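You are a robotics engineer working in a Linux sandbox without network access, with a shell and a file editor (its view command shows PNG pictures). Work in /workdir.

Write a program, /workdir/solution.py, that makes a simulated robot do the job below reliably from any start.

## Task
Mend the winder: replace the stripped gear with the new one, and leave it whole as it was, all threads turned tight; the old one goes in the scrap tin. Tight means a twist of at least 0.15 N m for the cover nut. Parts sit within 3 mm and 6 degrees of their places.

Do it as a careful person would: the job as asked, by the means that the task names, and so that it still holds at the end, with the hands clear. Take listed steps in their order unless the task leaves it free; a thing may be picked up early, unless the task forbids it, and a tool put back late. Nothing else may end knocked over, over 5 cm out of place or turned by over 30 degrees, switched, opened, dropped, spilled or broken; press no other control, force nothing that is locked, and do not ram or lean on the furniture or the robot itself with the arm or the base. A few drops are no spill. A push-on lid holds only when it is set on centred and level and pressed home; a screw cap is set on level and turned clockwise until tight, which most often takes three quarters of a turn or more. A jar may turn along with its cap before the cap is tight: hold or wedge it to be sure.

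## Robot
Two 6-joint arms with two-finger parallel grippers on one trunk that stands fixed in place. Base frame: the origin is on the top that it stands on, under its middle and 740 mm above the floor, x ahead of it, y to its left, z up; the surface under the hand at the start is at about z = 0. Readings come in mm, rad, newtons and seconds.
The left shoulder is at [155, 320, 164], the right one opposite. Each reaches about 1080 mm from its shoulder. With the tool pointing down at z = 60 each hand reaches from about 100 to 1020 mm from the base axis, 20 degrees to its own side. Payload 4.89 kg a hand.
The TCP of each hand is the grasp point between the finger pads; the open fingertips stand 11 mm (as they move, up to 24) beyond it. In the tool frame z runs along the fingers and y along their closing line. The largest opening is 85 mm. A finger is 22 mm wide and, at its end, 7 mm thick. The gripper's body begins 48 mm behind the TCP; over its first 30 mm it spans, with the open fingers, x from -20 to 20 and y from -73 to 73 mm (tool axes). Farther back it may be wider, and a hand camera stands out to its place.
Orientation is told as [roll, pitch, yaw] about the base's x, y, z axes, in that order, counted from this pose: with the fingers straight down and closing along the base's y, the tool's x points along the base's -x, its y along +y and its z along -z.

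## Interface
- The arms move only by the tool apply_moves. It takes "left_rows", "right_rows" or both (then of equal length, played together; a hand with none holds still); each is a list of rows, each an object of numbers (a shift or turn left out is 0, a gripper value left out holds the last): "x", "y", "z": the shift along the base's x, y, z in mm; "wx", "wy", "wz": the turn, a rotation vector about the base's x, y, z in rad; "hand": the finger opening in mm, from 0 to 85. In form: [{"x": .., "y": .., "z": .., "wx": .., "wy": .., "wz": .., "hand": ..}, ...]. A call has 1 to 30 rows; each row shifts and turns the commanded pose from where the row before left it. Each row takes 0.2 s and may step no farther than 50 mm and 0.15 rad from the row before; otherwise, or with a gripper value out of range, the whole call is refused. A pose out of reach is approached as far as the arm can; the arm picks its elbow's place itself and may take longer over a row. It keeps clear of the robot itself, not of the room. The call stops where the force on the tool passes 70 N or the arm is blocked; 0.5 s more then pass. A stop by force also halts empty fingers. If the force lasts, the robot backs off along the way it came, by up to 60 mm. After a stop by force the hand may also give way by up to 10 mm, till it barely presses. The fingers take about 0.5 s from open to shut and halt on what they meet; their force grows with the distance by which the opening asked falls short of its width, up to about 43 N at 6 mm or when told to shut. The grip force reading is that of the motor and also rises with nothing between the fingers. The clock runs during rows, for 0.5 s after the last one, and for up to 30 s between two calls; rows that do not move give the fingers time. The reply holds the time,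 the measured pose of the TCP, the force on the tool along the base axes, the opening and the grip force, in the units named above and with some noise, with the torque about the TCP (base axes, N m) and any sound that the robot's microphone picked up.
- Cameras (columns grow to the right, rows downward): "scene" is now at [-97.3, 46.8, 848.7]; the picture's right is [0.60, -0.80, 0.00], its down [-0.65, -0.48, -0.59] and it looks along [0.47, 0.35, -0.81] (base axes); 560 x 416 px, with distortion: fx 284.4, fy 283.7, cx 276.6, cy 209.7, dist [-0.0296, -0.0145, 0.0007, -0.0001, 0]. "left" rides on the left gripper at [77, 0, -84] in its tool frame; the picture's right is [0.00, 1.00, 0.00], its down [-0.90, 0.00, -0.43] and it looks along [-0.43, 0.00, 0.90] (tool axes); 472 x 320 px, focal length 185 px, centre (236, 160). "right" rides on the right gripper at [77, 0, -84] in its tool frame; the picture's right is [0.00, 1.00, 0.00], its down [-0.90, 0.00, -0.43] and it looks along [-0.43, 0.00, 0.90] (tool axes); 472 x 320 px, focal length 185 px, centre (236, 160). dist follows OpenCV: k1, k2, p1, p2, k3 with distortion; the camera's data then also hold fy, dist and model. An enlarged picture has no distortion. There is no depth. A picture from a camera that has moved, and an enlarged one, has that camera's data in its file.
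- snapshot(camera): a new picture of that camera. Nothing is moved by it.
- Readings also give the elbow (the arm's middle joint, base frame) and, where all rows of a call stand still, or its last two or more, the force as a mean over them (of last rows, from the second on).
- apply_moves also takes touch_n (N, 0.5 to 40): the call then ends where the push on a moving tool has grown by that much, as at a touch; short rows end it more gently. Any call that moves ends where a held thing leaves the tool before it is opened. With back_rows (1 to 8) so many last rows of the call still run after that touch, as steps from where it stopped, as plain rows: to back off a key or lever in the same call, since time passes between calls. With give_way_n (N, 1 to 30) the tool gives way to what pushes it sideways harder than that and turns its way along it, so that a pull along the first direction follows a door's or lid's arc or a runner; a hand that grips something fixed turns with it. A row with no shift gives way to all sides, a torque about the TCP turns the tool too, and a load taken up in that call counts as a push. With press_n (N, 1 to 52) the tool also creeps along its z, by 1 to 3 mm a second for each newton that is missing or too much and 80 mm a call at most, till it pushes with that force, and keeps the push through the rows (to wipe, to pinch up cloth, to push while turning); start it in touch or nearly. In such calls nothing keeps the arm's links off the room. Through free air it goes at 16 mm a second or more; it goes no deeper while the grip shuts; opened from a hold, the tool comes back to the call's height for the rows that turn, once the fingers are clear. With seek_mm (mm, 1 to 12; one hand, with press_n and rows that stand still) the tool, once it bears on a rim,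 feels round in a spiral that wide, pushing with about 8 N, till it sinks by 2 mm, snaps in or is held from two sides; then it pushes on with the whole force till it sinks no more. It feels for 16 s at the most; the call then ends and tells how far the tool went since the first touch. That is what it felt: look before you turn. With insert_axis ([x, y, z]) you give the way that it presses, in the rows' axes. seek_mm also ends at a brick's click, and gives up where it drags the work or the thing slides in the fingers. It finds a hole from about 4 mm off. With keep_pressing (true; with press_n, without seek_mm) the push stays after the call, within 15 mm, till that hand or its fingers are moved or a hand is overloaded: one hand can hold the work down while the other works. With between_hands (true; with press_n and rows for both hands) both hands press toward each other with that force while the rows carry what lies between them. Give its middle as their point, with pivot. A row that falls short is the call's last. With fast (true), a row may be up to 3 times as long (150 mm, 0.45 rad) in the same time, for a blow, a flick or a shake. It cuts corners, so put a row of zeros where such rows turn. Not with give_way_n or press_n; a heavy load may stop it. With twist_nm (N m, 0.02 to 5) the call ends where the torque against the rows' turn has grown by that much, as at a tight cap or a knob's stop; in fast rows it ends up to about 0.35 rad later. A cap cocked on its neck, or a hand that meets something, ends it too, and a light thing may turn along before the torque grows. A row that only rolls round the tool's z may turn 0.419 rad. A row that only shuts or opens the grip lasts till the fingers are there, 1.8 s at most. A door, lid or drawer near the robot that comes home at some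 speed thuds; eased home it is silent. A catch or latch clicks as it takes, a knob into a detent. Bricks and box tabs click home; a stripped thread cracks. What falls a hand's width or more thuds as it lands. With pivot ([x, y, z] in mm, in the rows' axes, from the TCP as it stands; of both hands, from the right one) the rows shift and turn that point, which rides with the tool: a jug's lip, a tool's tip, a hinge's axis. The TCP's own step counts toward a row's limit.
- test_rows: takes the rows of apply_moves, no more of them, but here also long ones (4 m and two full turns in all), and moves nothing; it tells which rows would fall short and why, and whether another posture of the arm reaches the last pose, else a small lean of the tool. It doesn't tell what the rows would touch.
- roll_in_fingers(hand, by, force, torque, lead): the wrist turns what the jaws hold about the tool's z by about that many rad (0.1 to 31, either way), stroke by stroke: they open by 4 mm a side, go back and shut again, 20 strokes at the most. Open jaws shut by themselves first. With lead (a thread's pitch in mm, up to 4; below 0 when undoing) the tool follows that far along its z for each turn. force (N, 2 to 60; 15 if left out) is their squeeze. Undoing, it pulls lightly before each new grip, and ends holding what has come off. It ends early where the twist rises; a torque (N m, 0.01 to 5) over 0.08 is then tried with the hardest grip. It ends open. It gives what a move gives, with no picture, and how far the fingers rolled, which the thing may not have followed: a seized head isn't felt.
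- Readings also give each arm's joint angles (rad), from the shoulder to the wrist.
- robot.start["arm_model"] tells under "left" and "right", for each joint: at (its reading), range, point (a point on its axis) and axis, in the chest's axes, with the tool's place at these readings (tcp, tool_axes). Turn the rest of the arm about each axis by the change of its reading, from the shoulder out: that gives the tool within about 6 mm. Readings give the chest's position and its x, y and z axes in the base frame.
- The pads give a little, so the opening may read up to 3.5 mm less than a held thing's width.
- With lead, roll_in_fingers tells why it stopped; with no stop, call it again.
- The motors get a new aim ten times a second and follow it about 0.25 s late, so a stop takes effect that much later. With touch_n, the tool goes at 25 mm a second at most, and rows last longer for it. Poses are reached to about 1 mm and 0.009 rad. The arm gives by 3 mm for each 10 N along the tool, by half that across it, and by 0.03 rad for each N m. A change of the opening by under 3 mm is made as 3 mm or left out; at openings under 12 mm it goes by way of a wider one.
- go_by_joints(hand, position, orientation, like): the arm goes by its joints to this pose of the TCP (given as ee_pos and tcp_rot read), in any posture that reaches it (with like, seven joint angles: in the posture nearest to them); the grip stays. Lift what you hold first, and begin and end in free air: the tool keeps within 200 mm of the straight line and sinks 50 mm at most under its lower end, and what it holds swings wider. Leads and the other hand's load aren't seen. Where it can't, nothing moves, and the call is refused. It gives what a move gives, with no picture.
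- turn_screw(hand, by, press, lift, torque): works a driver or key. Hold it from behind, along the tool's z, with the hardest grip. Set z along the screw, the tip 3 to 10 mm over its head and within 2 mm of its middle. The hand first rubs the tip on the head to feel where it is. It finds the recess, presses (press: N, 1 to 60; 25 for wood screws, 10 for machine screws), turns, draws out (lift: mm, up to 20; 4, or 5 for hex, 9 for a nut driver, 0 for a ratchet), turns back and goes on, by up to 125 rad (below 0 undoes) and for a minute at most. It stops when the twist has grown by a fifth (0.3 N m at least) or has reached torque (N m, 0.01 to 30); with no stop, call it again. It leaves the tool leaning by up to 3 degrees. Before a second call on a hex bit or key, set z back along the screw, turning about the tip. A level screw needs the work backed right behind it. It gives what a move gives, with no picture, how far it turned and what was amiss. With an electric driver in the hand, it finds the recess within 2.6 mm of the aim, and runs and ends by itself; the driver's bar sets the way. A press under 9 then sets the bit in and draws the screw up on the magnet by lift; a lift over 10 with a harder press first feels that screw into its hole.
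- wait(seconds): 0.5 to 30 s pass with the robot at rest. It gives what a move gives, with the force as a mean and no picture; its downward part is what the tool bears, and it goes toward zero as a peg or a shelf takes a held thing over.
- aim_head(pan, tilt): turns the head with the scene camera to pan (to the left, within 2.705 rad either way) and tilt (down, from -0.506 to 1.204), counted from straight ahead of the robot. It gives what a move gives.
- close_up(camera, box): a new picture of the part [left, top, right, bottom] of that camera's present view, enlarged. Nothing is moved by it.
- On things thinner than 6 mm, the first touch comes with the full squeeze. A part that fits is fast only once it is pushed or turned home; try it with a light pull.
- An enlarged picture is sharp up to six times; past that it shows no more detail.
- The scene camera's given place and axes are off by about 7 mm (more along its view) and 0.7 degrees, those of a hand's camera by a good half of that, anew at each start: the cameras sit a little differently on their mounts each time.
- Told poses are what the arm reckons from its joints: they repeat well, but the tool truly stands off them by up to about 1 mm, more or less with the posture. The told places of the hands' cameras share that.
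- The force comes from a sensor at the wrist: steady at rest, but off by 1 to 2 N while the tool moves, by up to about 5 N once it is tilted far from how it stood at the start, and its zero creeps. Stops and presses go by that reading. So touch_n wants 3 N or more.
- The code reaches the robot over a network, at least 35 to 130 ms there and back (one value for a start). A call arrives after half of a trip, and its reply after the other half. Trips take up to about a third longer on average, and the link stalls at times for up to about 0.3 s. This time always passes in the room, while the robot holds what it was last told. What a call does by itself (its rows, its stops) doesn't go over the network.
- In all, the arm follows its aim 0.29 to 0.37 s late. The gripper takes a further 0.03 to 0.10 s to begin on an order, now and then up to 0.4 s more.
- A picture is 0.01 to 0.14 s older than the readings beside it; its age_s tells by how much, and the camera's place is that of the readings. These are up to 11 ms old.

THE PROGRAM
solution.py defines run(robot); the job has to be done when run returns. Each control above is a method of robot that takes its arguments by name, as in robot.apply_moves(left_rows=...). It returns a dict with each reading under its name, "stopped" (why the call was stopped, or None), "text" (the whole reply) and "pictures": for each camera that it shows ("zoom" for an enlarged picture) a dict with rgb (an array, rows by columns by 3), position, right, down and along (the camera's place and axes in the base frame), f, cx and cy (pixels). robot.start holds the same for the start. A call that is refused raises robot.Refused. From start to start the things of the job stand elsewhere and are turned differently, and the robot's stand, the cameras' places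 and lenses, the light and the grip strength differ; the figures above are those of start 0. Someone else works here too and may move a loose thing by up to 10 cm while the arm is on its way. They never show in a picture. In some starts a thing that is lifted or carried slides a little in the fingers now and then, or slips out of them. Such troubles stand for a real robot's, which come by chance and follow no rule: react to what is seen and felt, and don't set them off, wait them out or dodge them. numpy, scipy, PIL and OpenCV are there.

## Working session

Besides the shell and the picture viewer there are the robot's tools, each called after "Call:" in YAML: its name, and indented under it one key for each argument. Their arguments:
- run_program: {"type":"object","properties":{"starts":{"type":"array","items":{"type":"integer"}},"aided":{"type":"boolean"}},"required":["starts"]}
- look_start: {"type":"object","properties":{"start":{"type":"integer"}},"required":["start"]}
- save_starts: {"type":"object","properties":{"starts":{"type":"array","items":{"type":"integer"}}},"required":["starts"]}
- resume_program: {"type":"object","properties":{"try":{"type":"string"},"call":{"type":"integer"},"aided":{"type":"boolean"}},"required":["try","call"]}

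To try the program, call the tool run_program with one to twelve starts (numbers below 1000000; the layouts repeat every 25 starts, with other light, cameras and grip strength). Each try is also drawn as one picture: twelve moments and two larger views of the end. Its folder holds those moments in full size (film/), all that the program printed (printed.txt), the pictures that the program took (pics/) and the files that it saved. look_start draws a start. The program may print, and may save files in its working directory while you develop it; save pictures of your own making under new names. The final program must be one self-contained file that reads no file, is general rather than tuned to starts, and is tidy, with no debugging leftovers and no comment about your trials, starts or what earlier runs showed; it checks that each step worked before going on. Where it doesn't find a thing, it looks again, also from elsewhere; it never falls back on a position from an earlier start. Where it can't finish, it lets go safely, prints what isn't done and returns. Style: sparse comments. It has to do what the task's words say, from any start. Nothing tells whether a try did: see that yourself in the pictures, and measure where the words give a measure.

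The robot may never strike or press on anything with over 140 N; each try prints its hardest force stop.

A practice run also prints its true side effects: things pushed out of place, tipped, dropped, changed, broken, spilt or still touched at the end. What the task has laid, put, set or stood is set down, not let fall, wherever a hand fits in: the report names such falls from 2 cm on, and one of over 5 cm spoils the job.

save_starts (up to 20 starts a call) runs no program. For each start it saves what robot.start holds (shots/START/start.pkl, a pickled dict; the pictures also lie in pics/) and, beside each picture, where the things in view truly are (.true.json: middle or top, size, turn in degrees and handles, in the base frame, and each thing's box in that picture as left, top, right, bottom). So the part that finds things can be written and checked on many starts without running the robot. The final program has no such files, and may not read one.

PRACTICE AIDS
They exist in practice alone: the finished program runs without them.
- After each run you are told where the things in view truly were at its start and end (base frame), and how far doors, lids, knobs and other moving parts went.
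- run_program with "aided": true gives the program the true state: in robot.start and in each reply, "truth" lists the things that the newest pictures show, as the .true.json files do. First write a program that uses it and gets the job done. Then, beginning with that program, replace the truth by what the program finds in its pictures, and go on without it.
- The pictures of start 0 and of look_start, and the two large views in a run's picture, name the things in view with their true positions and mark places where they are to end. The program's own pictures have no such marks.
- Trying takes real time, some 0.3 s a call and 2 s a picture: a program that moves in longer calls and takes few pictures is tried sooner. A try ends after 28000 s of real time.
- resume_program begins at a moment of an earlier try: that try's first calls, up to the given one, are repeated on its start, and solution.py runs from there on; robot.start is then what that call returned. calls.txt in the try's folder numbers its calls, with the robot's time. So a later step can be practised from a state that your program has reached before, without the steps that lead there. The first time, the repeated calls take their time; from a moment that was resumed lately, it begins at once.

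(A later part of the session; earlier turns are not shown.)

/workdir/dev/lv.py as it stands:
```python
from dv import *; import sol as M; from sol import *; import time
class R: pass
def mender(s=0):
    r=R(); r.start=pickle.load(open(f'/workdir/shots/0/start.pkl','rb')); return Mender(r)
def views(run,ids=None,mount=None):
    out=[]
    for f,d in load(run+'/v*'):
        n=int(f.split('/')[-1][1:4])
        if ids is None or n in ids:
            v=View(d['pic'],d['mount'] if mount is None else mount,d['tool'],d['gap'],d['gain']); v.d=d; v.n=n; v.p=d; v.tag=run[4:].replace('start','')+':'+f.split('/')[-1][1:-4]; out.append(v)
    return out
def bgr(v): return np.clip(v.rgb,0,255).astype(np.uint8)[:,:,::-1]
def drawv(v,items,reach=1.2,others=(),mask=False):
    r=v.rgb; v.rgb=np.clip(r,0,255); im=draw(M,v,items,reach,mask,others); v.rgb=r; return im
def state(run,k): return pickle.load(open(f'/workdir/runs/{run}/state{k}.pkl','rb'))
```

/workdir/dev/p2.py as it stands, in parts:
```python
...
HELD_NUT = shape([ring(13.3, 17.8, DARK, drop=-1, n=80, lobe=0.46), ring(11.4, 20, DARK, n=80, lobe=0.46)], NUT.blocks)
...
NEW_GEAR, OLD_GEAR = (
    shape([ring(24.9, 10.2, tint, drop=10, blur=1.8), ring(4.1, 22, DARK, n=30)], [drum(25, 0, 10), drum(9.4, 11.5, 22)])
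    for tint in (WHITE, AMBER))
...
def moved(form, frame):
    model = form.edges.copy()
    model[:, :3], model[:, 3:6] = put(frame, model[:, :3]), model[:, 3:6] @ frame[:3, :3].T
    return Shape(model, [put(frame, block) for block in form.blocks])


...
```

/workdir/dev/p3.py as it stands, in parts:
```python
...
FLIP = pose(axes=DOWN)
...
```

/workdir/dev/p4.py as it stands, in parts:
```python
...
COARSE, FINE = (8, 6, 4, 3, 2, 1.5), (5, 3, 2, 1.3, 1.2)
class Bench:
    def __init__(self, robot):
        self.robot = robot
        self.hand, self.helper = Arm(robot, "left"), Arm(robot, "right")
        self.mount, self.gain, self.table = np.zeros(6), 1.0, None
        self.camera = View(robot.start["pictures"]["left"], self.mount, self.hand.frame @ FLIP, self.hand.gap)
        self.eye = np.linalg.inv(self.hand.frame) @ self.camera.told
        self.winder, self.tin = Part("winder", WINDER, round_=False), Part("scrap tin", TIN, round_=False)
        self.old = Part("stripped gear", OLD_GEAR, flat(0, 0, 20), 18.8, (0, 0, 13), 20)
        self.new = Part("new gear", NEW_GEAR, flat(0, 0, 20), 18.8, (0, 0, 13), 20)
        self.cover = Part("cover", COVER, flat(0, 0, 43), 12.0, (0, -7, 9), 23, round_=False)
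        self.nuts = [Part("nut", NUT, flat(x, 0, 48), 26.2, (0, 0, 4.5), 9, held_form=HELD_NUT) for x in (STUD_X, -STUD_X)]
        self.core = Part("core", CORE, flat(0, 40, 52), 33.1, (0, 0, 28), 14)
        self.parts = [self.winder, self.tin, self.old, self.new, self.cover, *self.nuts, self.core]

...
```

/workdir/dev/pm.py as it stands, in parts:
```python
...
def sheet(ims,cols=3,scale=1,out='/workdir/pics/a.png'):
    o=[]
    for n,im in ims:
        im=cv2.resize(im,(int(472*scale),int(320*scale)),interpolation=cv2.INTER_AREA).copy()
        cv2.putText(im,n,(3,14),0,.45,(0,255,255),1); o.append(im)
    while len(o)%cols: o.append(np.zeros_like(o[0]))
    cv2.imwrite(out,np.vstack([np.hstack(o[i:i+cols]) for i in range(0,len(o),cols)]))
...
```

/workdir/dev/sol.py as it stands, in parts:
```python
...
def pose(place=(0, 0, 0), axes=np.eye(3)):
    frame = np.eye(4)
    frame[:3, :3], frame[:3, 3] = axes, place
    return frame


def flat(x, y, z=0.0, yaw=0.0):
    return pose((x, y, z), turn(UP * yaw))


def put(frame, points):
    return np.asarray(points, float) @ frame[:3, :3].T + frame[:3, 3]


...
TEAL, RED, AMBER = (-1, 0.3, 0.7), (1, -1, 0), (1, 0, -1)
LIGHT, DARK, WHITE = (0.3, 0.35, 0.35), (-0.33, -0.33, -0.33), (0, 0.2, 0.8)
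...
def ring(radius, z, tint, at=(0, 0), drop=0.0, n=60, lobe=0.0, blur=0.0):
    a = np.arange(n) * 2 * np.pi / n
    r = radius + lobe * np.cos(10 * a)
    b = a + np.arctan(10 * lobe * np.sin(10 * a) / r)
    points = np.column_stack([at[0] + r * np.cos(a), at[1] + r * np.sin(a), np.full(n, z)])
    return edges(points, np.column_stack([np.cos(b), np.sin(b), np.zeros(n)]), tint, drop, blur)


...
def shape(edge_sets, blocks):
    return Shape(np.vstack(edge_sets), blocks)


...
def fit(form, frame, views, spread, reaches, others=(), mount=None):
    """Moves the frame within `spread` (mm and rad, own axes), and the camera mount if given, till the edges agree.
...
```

```bash
cd /workdir/runs && grep -v " mv \|view\|  test\| > " 015_start4/log.txt | cut -c1-165 | grep "check_hold\|STEP\|offer\|SNAG" | head -26; awk '/STEP 10/{n=1} n{print}' 015_start4/log.txt | grep -A8 "< take" | head -12 | cut -c1-150
cd ../dev; cat > t12.py <<'E'
from lv import *
m=mender(); ims=[]
for s,tags in ((0,('stripped','cover')),(21,('stripped','cover')),(2,('stripped','cover'))):
    V=views(f'015_start{s}')
    for t in tags:
        v=[v for v in V if v.tag.endswith(t)]; v=v[3] if t=='cover' else v[0]
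        p=m.parts[v.d['part']]; f=v.d['frames'][v.d['part']]; others=[put(g,b) for q,g in zip(m.parts,v.d['frames']) if q is not p and g is not None for b in q.form.blocks]
        f=v.d['frames'][0]@p.seat
        ims.append((v.tag,drawv(v,[(p.form,f)],1.5,others)))
sheet(ims,2,1.4)
E
python3 t12.py
```

```text
   3.4 c1 STEP 0 survey real 9
  17.1 c16 STEP 1 clear_away real 58
  47.5 c38     < check_hold core True at [310.4 240.1  76.9] y-0 t0 ERR [-0.6  0.1  0.9] true y0 t1 [(0.89, 0.52), (0.85, 0.52), (0.81, 0.52)] d [-0.04  0.03  0.74] 
  55.0 c44 STEP 2 clear_away real 290
 121.8 c73     < check_hold nut True at [365.  199.   68.4] y158 t0 ERR [ 1.  -0.9  1.4] true y194 t0 [(0.67, 0.58), (0.67, 0.57), (0.66, 0.58)] d [-1.24 -0.21  1.51
 128.5 c79 STEP 3 clear_away real 678
 191.9 c108     < check_hold nut True at [258.2 198.4  71.1] y151 t0 ERR [ 2.2 -1.5  3.1] true y186 t0 [(0.74, 0.54), (0.7, 0.56), (0.67, 0.61)] d [-2.56 -0.25  2.85
 199.1 c114 STEP 4 clear_away real 987
 212.2 c126     < check_hold cover True at [310.1 200.1  76.5] y-0 t1 ERR [ 0.1 -0.4 -0.2] true y0 t1 [(0.97, 0.76), (0.97, 0.76), (0.71, 0.77)] d [2.05 0.02 0.01] [
 220.1 c132 STEP 5 scrap real 1057
 237.7 c156     < check_hold stripped gear True at [310.2 198.7  52.2] y-0 t0 ERR [ 0.2 -1.3  1.2] true y0 t0 [(0.66, 0.79), (0.62, 0.79), (0.61, 0.79)] d [-0.78 -0.
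 249.9 c165 STEP 6 lay_in real 1151
 280.6 c182     < check_hold new gear True at [309.4 199.4  51.7] y0 t0 ERR [ 0.4 -1.6  1.7] true y-89 t0 [(0.55, 0.79), (0.52, 0.79), (0.47, 0.78)] d [-0.77 -0.02  
 299.1 c198   < offer new gear  at [310.1 198.9  21.6] y0 t0 ERR [  1.1  -2.1 -28.4] true y-89 t0  
 301.3 c201 STEP 7 lay_in real 1291
 315.6 c215     < check_hold cover True at [310.  199.5  75.7] y0 t0 ERR [-0.  -0.1  0.3] true y0 t0 [(0.95, 0.78), (0.95, 0.78), (0.95, 0.78)] d [ 0.04  0.07 -0.28]
 319.3 c217   < offer cover  at [310.5 199.4  42.8] y0 t0 ERR [  0.5  -0.2 -32.6] true y0 t0  
 321.7 c220 STEP 8 screw_on real 1363
 334.1 c233     < check_hold nut True at [255.6 199.8  67.8] y150 t0 ERR [-0.4 -0.2  0.8] true y186 t0 [(0.78, 0.56), (0.78, 0.56), (0.78, 0.54)] d [-0.14 -0.16  0.2
 340.6 c240   < offer nut  at [256.2 199.8  54.9] y-155 t0 ERR [  0.3  -0.2 -12.1] true y186 t0  
 410.7 c272 STEP 9 screw_on real 1814
 422.6 c285     < check_hold nut True at [363.9 199.2  67.1] y164 t0 ERR [-0.1  0.1  0.1] true y199 t0 [(0.74, 0.57), (0.73, 0.59), (0.73, 0.59)] d [ 0.38 -0.23 -0.2
 427.1 c290   < offer nut  at [363.4 200.2  54.5] y-134 t0 ERR [ -0.5   1.1 -12.5] true y199 t0  
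 494.0 c318 STEP 10 push_core_on real 2239
 506.4 c327 SNAG no clear way was found
 509.0 c328 SNAG no clear way was found
 506.4 c327   < take core  at [430.6 420.1  19.1] y-0 t0 ERR [-0.4  0.1 19.1] true y0 t0  
 506.4 c327 SNAG no clear way was found
 506.4 c327   > regroup 
 509.0 c328       mv l 10 {'touch_n': 10} p [431.1, 420.4, 111.3] [-0.002, -0.005, 3.14] F [0.6, 0.0, -1.0] Mz 0.0 g 33.2  
 509.0 c328   < regroup     
 509.0 c328   > bring core
 509.0 c328 SNAG no clear way was found
 509.0 c328   > regroup 
 511.7 c329       mv l 10 {'touch_n': 10} p [430.7, 419.9, 151.2] [-0.002, -0.005, 3.14] F [0.8, -0.2, -0.8] Mz 0.0 g 33.2  
```

View /workdir/pics/a.png

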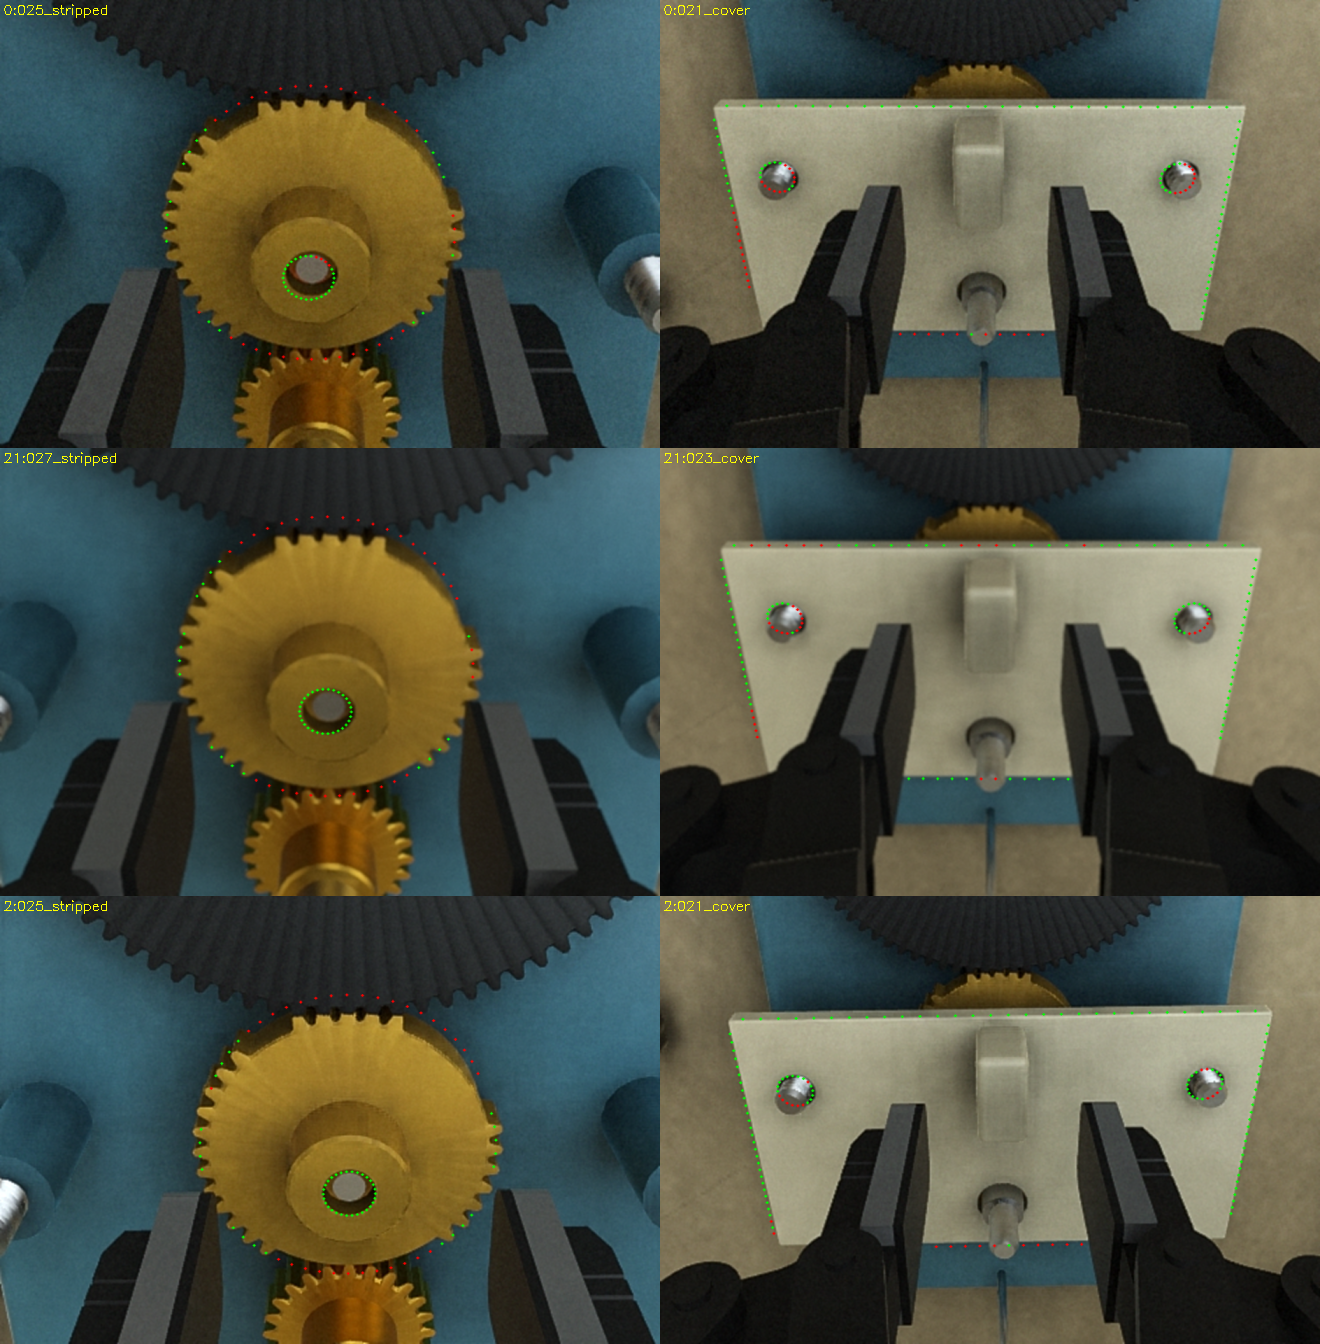

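```bash
cd /workdir/dev && cat > t13.py <<'E'
from lv import *
m=mender(); A=[v for s in (0,2,4,21,22,24) for v in views(f'015_start{s}') if v.d['part'] is not None]
def held(v,form,zs):
    p=m.parts[v.d['part']]; f=v.d['frames'][v.d['part']]; hand=v.tool@FLIP; loc=np.linalg.inv(hand)@f
    c=pose(put(loc,p.pinch)); off=np.linalg.inv(c)@loc; F=moved(form,off)
    r=max((fit(F,hand@c@flat(0,0,0,by),[v],[3,.4,zs,.003,.02,.3 if p in m.nuts else 0],(2.5,2,1.5,1,1)) for by in ((0,.21,-.21) if p in m.nuts else (0,))),key=lambda t:t[1])
    d=np.linalg.inv(hand@c)@r[0]; return '(%.1f %.1f|%.2f)'%(d[0,3],d[2,3],r[1])
G=[v for v in A if v.d['held']==v.d['part'] and v.d['part'] in (2,3)]
S=[[v for v in A if v.d['held'] is None and v.d['part']==2 and v.tag.startswith(f'{s}:')][0] for s in (0,2,4,21,22,24)]
N=[v for v in A if v.d['held'] is None and v.d['part']==3]
for drop in (10,4,0,-1):
  for r in (24.9,25.3):
    mk_=lambda t: shape([ring(r,10.2,t,drop=drop,blur=1.8),ring(4.1,22,DARK,n=30)],NEW_GEAR.blocks)
    print(drop,r,[held(v,mk_(AMBER if v.d['part']==2 else WHITE),3) for v in G],[held(v,mk_(AMBER if v.d['part']==2 else WHITE),.1) for v in G])
    print('     seated',[round(float(fit(mk_(AMBER),v.d['frames'][2],[v],[8,8,0,0,0,0],FINE)[1]),2) for v in S],'new',[round(float(fit(mk_(WHITE),v.d['frames'][3],[v],[8,8,0,0,0,0],FINE)[1]),2) for v in N])
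H=[v for v in A if v.d['held']==v.d['part'] and v.d['part'] in (5,6)]
print([v.tag for v in H])
print([held(v,HELD_NUT,3) for v in H]); print([held(v,HELD_NUT,.1) for v in H])
ims=[(v.tag,drawv(v,[(m.parts[v.d['part']].held_form,v.d['frames'][v.d['part']])],1.)) for v in G+[h for h in H if h.n>40][:2]]
sheet(ims,3,1.1)
E
python3 t13.py
```

```text
10 24.9 ['(-0.4 0.7|0.63)', '(0.3 0.4|0.56)', '(-0.7 1.1|0.61)', '(-0.5 0.7|0.52)'] ['(0.2 0.0|0.62)', '(0.6 -0.0|0.54)', '(0.1 0.0|0.59)', '(0.0 0.0|0.50)']
     seated [0.59, 0.59, 0.59, 0.59, 0.57, 0.55] new [0.71, 0.74, 0.74, 0.73, 0.75, 0.76]
10 25.3 ['(-0.5 0.9|0.71)', '(0.3 0.4|0.59)', '(-0.5 0.8|0.69)', '(-0.5 0.7|0.56)'] ['(0.2 0.0|0.73)', '(0.6 0.0|0.59)', '(0.1 0.0|0.65)', '(0.1 0.0|0.52)']
     seated [0.6, 0.61, 0.61, 0.6, 0.57, 0.6] new [0.61, 0.61, 0.67, 0.71, 0.7, 0.68]
4 24.9 ['(-0.8 1.2|0.63)', '(0.9 -0.3|0.59)', '(-0.9 1.4|0.58)', '(-0.3 0.5|0.54)'] ['(0.2 0.0|0.54)', '(0.6 0.0|0.57)', '(0.1 0.0|0.52)', '(0.1 0.0|0.57)']
     seated [0.62, 0.58, 0.59, 0.61, 0.65, 0.58] new [0.82, 0.87, 0.9, 0.94, 0.93, 0.92]
4 25.3 ['(-0.9 1.4|0.71)', '(0.2 0.5|0.60)', '(-0.9 1.3|0.66)', '(-0.6 0.9|0.62)'] ['(0.2 0.0|0.69)', '(0.6 0.0|0.60)', '(0.1 0.0|0.62)', '(0.1 0.0|0.56)']
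     seated [0.61, 0.62, 0.61, 0.61, 0.59, 0.61] new [0.66, 0.69, 0.75, 0.81, 0.8, 0.79]
0 24.9 ['(-0.4 0.9|0.56)', '(-0.5 1.3|0.69)', '(-0.6 0.9|0.52)', '(-1.1 1.5|0.68)'] ['(0.2 0.0|0.54)', '(0.5 -0.0|0.61)', '(0.1 0.0|0.51)', '(0.0 0.0|0.54)']
     seated [0.74, 0.73, 0.7, 0.75, 0.75, 0.73] new [0.94, 0.99, 0.89, 0.86, 0.86, 0.9]
0 25.3 ['(-0.8 1.3|0.66)', '(-0.2 1.0|0.79)', '(-0.8 1.2|0.62)', '(-0.9 1.3|0.79)'] ['(0.2 0.0|0.64)', '(0.6 0.0|0.73)', '(0.1 0.0|0.58)', '(0.0 0.0|0.66)']
     seated [0.73, 0.71, 0.71, 0.72, 0.73, 0.71] new [0.9, 0.92, 0.95, 0.97, 0.98, 0.97]
-1 24.9 ['(-0.4 0.8|0.76)', '(0.4 0.3|0.70)', '(-0.6 1.0|0.72)', '(-0.3 0.6|0.68)'] ['(0.2 0.0|0.72)', '(0.6 -0.0|0.70)', '(0.1 0.0|0.68)', '(0.1 0.0|0.70)']
     seated [0.76, 0.76, 0.76, 0.75, 0.73, 0.71] new [0.97, 1.0, 1.0, 0.98, 0.98, 1.0]
-1 25.3 ['(-0.7 1.2|0.91)', '(0.2 0.5|0.76)', '(-0.7 1.2|0.85)', '(-0.5 0.7|0.74)'] ['(0.2 0.0|0.89)', '(0.6 0.0|0.74)', '(0.1 0.0|0.81)', '(0.1 0.0|0.70)']
     seated [0.78, 0.78, 0.78, 0.77, 0.75, 0.78] new [0.86, 0.85, 0.91, 0.96, 0.93, 0.94]
['0:015_nut', '0:019_nut', '2:015_nut', '2:019_nut', '2:052_nut', '2:059_nut', '4:015_nut', '4:019_nut', '4:049_nut', '4:054_nut', '21:017_nut', '21:021_nut', '22:015_nut', '22:019_nut', '24:015_nut', '24:019_nut']
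['(-1.8 2.0|0.78)', '(-2.5 3.3|0.67)', '(-2.4 1.9|0.66)', '(-1.8 1.6|0.63)', '(-0.0 0.4|0.78)', '(-0.7 0.2|0.78)', '(0.5 -0.8|0.68)', '(-2.0 1.9|0.70)', '(-1.1 0.3|0.76)', '(-1.3 0.8|0.71)', '(-0.5 1.1|0.83)', '(-0.7 0.8|0.82)', '(0.3 0.9|0.74)', '(0.7 0.7|0.76)', '(-1.5 3.2|0.72)', '(0.7 1.1|0.75)']
['(0.0 -0.0|0.75)', '(0.5 -0.0|0.65)', '(-0.5 0.0|0.64)', '(-0.3 0.0|0.61)', '(0.4 0.0|0.76)', '(-0.5 0.0|0.76)', '(-0.3 -0.0|0.68)', '(-0.2 -0.0|0.70)', '(-0.9 0.0|0.75)', '(-0.5 0.0|0.71)', '(0.4 0.0|0.82)', '(0.0 0.0|0.80)', '(1.0 0.0|0.73)', '(1.3 0.0|0.75)', '(1.7 0.0|0.69)', '(1.8 0.0|0.77)']
```

View /workdir/pics/a.png

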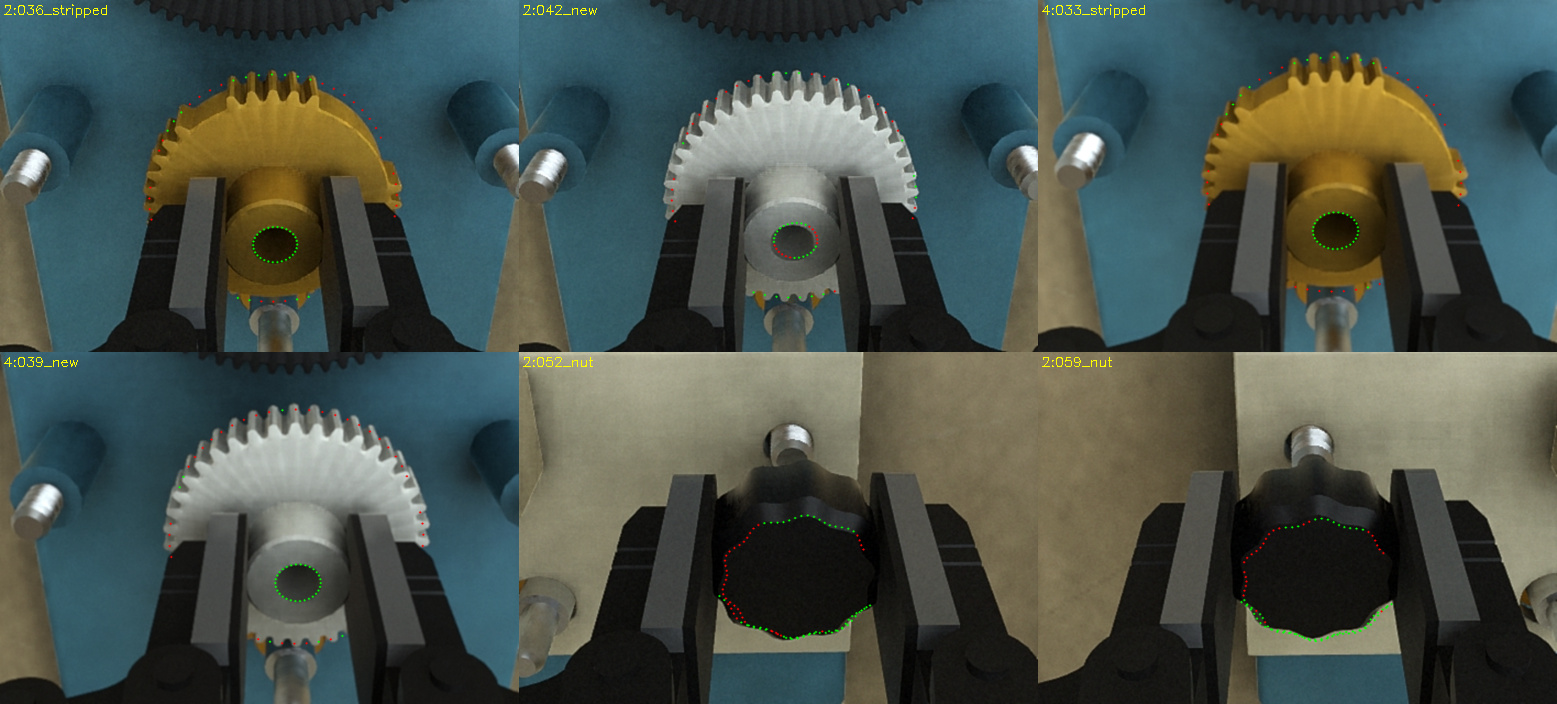

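```bash
cd /workdir/runs && f() { sed 's/ \+/ /g; s/the force on.*//; s/mv l//' | cut -c1-135; }; awk '/c289 /{n=1} n{print} /STEP 10/{exit}' 015_start4/log.txt | grep -v "view\|test" | f; echo; awk '/c157 /{n=1} n{print} /STEP 6/{exit}' 015_start4/log.txt | grep -v "view\|test" | f
```

```text
 425.7 c289  2 p [363.6, 199.2, 90.2] [0.002, 0.002, 2.641] F [0.9, -0.2, 0.1] Mz 0.01 g 26.7 
 427.1 c290  3 {'touch_n': 4.0} p [363.9, 199.7, 83.2] [0.002, 0.002, 2.641] F [1.1, 0.0, 0.7] Mz 0.03 g 26.7 row 3 (left hand): 
 427.1 c290 < offer nut at [363.4 200.2 54.5] y-134 t0 ERR [ -0.5 1.1 -12.5] true y199 t0 
 428.0 c291  1 p [363.9, 199.7, 83.2] [0.002, 0.002, 2.641] F [0.0, 0.2, 3.2] Mz 0.03 g 26.7 
 433.6 c292  25 p [363.1, 200.1, 82.5] [-0.002, 0.004, -0.852] F [-0.9, 4.0, 1.1] Mz 0.04 g 26.7 
 434.7 c293  1 {'touch_n': 5} p [363.2, 200.1, 82.5] [-0.006, 0.003, -0.854] F [-0.6, 4.0, 0.7] Mz 0.01 g 26.7 row 1 (left hand): 
 436.2 c294  1 p [363.2, 200.1, 82.4] [-0.007, 0.004, -0.854] F [0.3, -0.3, -0.3] Mz 0.02 g 33.5 
 438.7 c295  9 p [363.8, 199.3, 81.9] [0.004, -0.002, 2.644] F [0.3, -0.3, -0.5] Mz 0.01 g 33.5 
 442.8 c296  16 {'twist_nm': 0.2} p [364.2, 199.8, 80.8] [0.0, 0.003, 3.114] F [1.1, 4.9, -0.2] Mz 0.03 g 25.7 
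 444.3 c297  1 p [364.2, 199.9, 80.8] [0.0, 0.003, 3.112] F [0.4, 0.0, -0.2] Mz 0.01 g 34.0 
 448.0 c298  15 p [363.6, 199.2, 80.5] [0.0, 0.002, 2.653] F [0.3, -0.2, -0.5] Mz 0.01 g 34.0 
 452.1 c299  16 {'twist_nm': 0.2} p [363.7, 199.5, 79.3] [-0.002, -0.002, 3.109] F [0.9, 4.5, -0.3] Mz 0.02 g 26.7 
 453.6 c300  1 p [363.8, 199.5, 79.3] [-0.002, -0.002, 3.107] F [0.6, -0.1, -0.3] Mz 0.01 g 33.5 
 457.4 c301  15 p [363.5, 199.1, 79.1] [0.002, 0.0, 2.648] F [0.3, -0.3, -0.4] Mz 0.01 g 33.5 
 461.5 c302  16 {'twist_nm': 0.2} p [363.9, 199.6, 78.9] [0.0, 0.003, 3.121] F [1.6, 5.3, 2.9] Mz 0.03 g 26.7 
 463.0 c303  1 p [363.9, 199.7, 78.9] [0.002, 0.003, 3.119] F [0.4, 0.0, 0.0] Mz 0.01 g 34.0 
 466.7 c304  15 p [364.3, 199.0, 77.7] [-0.002, 0.002, 2.646] F [0.3, -0.5, -0.4] Mz 0.01 g 34.0 
 470.8 c305  16 {'twist_nm': 0.2} p [364.4, 199.9, 76.5] [-0.002, 0.004, 3.107] F [3.2, 0.8, -0.3] Mz 0.03 g 26.5 
 471.9 c306  1 p [363.7, 199.1, 76.5] [-0.002, 0.004, 3.107] F [0.4, -0.4, -0.4] Mz 0.0 g 34.3 
 475.6 c307  15 p [363.5, 199.2, 76.1] [0.003, 0.0, 2.642] F [0.4, -0.3, -0.5] Mz 0.01 g 34.3 
 479.9 c308  16 {'twist_nm': 0.2} p [364.0, 199.5, 75.3] [-0.002, 0.003, 3.11] F [-1.5, 3.0, 0.4] Mz 0.03 g 25.9 
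 481.4 c309  1 p [364.0, 199.5, 75.2] [0.0, 0.003, 3.108] F [0.8, -0.4, -0.2] Mz 0.01 g 34.0 
 485.1 c310  15 p [364.2, 199.1, 74.9] [0.005, 0.002, 2.646] F [0.6, -0.1, -0.2] Mz 0.0 g 34.0 
 486.7 c311  16 {'twist_nm': 0.2} p [364.1, 199.0, 74.8] [0.003, 0.002, 2.056] F [0.1, 0.3, -0.5] Mz -0.29 g 25.7 row 4 (left hand): th
 486.7 c311 > tighten 
 488.0 c312  2 p [364.0, 198.9, 74.8] [0.003, 0.002, 2.066] F [0.6, 0.2, -0.2] Mz 0.02 g 34.0 
 489.1 c313  1 p [364.0, 198.9, 74.8] [0.002, 0.002, 2.065] F [0.9, 0.8, 0.4] Mz 0.13 g 25.7 
 490.4 c314  3 p [363.8, 199.0, 74.8] [0.002, 0.002, 1.936] F [-1.3, 0.0, 2.3] Mz 0.22 g 25.7 
 491.6 c315  3 p [363.8, 199.0, 74.8] [0.002, 0.002, 1.878] F [-1.2, -0.1, 2.6] Mz 0.36 g 25.7 
 491.6 c315 < tighten 
 492.7 c316  1 p [363.8, 199.0, 74.7] [0.002, 0.002, 1.868] F [0.7, -0.6, -0.3] Mz 0.0 g 40.5 
 494.0 c317  3 p [363.8, 199.0, 104.9] [0.002, 0.002, 1.868] F [0.7, -0.4, -0.4] Mz 0.0 g 40.5 
 494.0 c318 < sight nut True at [363.5 199.3 48. ] y18 t0 ERR [ 0.5 -0.7 0. ] true y162 t0 [(0.89, 1.0)] 
 494.0 c318 STEP 10 push_core_on real 2239
```

```bash
cd /workdir/runs && f() { sed 's/ \+/ /g; s/the force on.*//; s/mv l//' | cut -c1-135; }; awk '/check_hold stripped/{n=1} n{print} /take new/&&/</{exit}' 015_start4/log.txt | grep -v "view\|test\| > " | f; for s in 0 21 22 24; do grep -h "STEP [1-5]" 015_start$s/log.txt | awk '{printf "%s ",$1}'; grep -h "sight \(nut\|core\|cover\) " 015_start$s/log.txt | sed 's/.*\[(\([0-9.]*\),.*/\1/' | tr '\n' ' '; echo; done
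```

```text
 237.7 c156 < check_hold stripped gear True at [310.2 198.7 52.2] y-0 t0 ERR [ 0.2 -1.3 1.2] true y0 t0 [(0.66, 0.79), (0.62, 0.79), (0
 242.5 c158  18 p [246.3, 452.0, 81.7] [0.053, -0.297, 3.131] F [0.4, 0.3, 0.1] Mz 0.03 g 18.9 
 242.5 c159 < sight scrap tin True at [232.3 449.8 -0. ] y-91 t0 ERR [ 4.3 -0.2 -0. ] true y-1 t0 [(0.97, 0.78)] 
 243.7 c160  2 p [246.2, 451.9, 81.6] [0.053, -0.297, 3.129] F [0.5, 0.1, 0.2] Mz 0.02 g 18.9 
 243.7 c161 < sight scrap tin True at [232.4 449.8 -0. ] y-91 t0 ERR [ 4.4 -0.2 -0. ] true y-1 t0 [(0.97, 0.78)] 
 244.9 c162  2 p [246.2, 451.9, 81.6] [0.053, -0.297, 3.129] F [0.7, 0.6, 0.2] Mz 0.04 g 18.9 
 247.7 c163  11 {'touch_n': 4.0} p [246.9, 452.6, 46.2] [0.053, -0.297, 3.131] F [0.2, 0.0, 0.3] Mz 0.01 g 18.9 row 11 (left hand): 
 248.8 c164  1 p [246.9, 452.6, 46.2] [0.053, -0.297, 3.129] F [0.4, -0.3, 0.1] Mz 0.0 g 32.7 
 249.9 c165  2 p [246.3, 451.9, 69.5] [0.053, -0.297, 3.129] F [0.7, 0.6, -0.1] Mz 0.02 g 32.7 
 249.9 c165 STEP 6 lay_in real 1151
 257.3 c168  30 p [280.1, 275.4, 153.2] [-0.264, 0.154, -0.88] F [0.7, 0.5, 0.2] Mz 0.04 g 38.9 
 264.0 c169  30 p [299.6, 175.4, 153.7] [-0.181, 0.021, -1.26] F [0.6, -0.3, 0.0] Mz 0.0 g 38.9 
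 270.3 c170  28 p [150.4, 103.7, 58.6] [0.002, -0.002, 1.567] F [0.4, 0.1, 0.5] Mz 0.02 g 38.9 
 270.3 c171 < sight new gear True at [148.6 105.2 -0. ] y-0 t0 ERR [-0.4 -0.8 -0. ] true y-89 t0 [(0.73, 0.9)] 
 271.5 c172  2 p [149.3, 105.6, 57.6] [0.002, 0.0, 1.567] F [0.6, -0.1, 0.5] Mz 0.02 g 38.9 
 272.4 c173  1 p [149.3, 105.6, 57.5] [0.002, -0.002, 1.567] F [0.6, -0.2, 0.4] Mz 0.02 g 38.9 
 272.4 c174 < sight new gear True at [148.7 105.2 -0. ] y-0 t0 ERR [-0.3 -0.8 -0. ] true y-89 t0 [(0.75, 0.92)] 
 273.4 c175  1 p [149.3, 105.6, 57.5] [0.002, -0.002, 1.567] F [0.6, -0.2, 0.2] Mz 0.02 g 38.9 
 273.4 c175 < line_up new gear at [148.7 105.2 -0. ] y-0 t0 ERR [-0.3 -0.8 -0. ] true y-89 t0 
 275.3 c176  6 {'touch_n': 5} p [149.2, 105.6, 37.4] [0.002, 0.0, 1.567] F [0.7, -0.2, 0.3] Mz 0.02 g 38.9 
 276.4 c177  1 p [149.1, 105.6, 37.3] [0.002, 0.0, 1.567] F [0.8, -0.1, 0.4] Mz 0.01 g 20.0 
 276.4 c177 < close_on new gear at [148.7 105.2 -0. ] y-0 t0 ERR [-0.3 -0.8 -0. ] true y-89 t0 
 278.1 c178  5 {'touch_n': 8} p [149.3, 105.6, 57.8] [0.002, 0.0, 1.567] F [0.5, 0.0, -0.4] Mz 0.0 g 20.0 
 278.1 c178 < take new gear at [149.2 105.2 20.5] y-0 t0 ERR [ 0.2 -0.8 20.5] true y-89 t0 
16.6 58.5 130.6 201.8 221.6 1.0 1.0 1.0 0.88 0.85 0.75 0.82 0.85 0.79 0.83 0.76 1.0 
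25.8 70.7 146.1 217.8 239.5 1.0 1.0 1.0 0.86 0.85 0.81 0.9 0.89 0.8 0.8 0.79 1.0 
16.0 57.4 132.6 205.1 223.9 1.0 1.0 1.0 0.88 0.86 0.74 0.89 0.93 0.84 0.85 0.79 1.0 
16.5 55.9 129.2 200.6 219.1 1.0 1.0 1.0 0.82 0.84 0.71 0.86 0.85 0.8 0.85 0.84 1.0 
```

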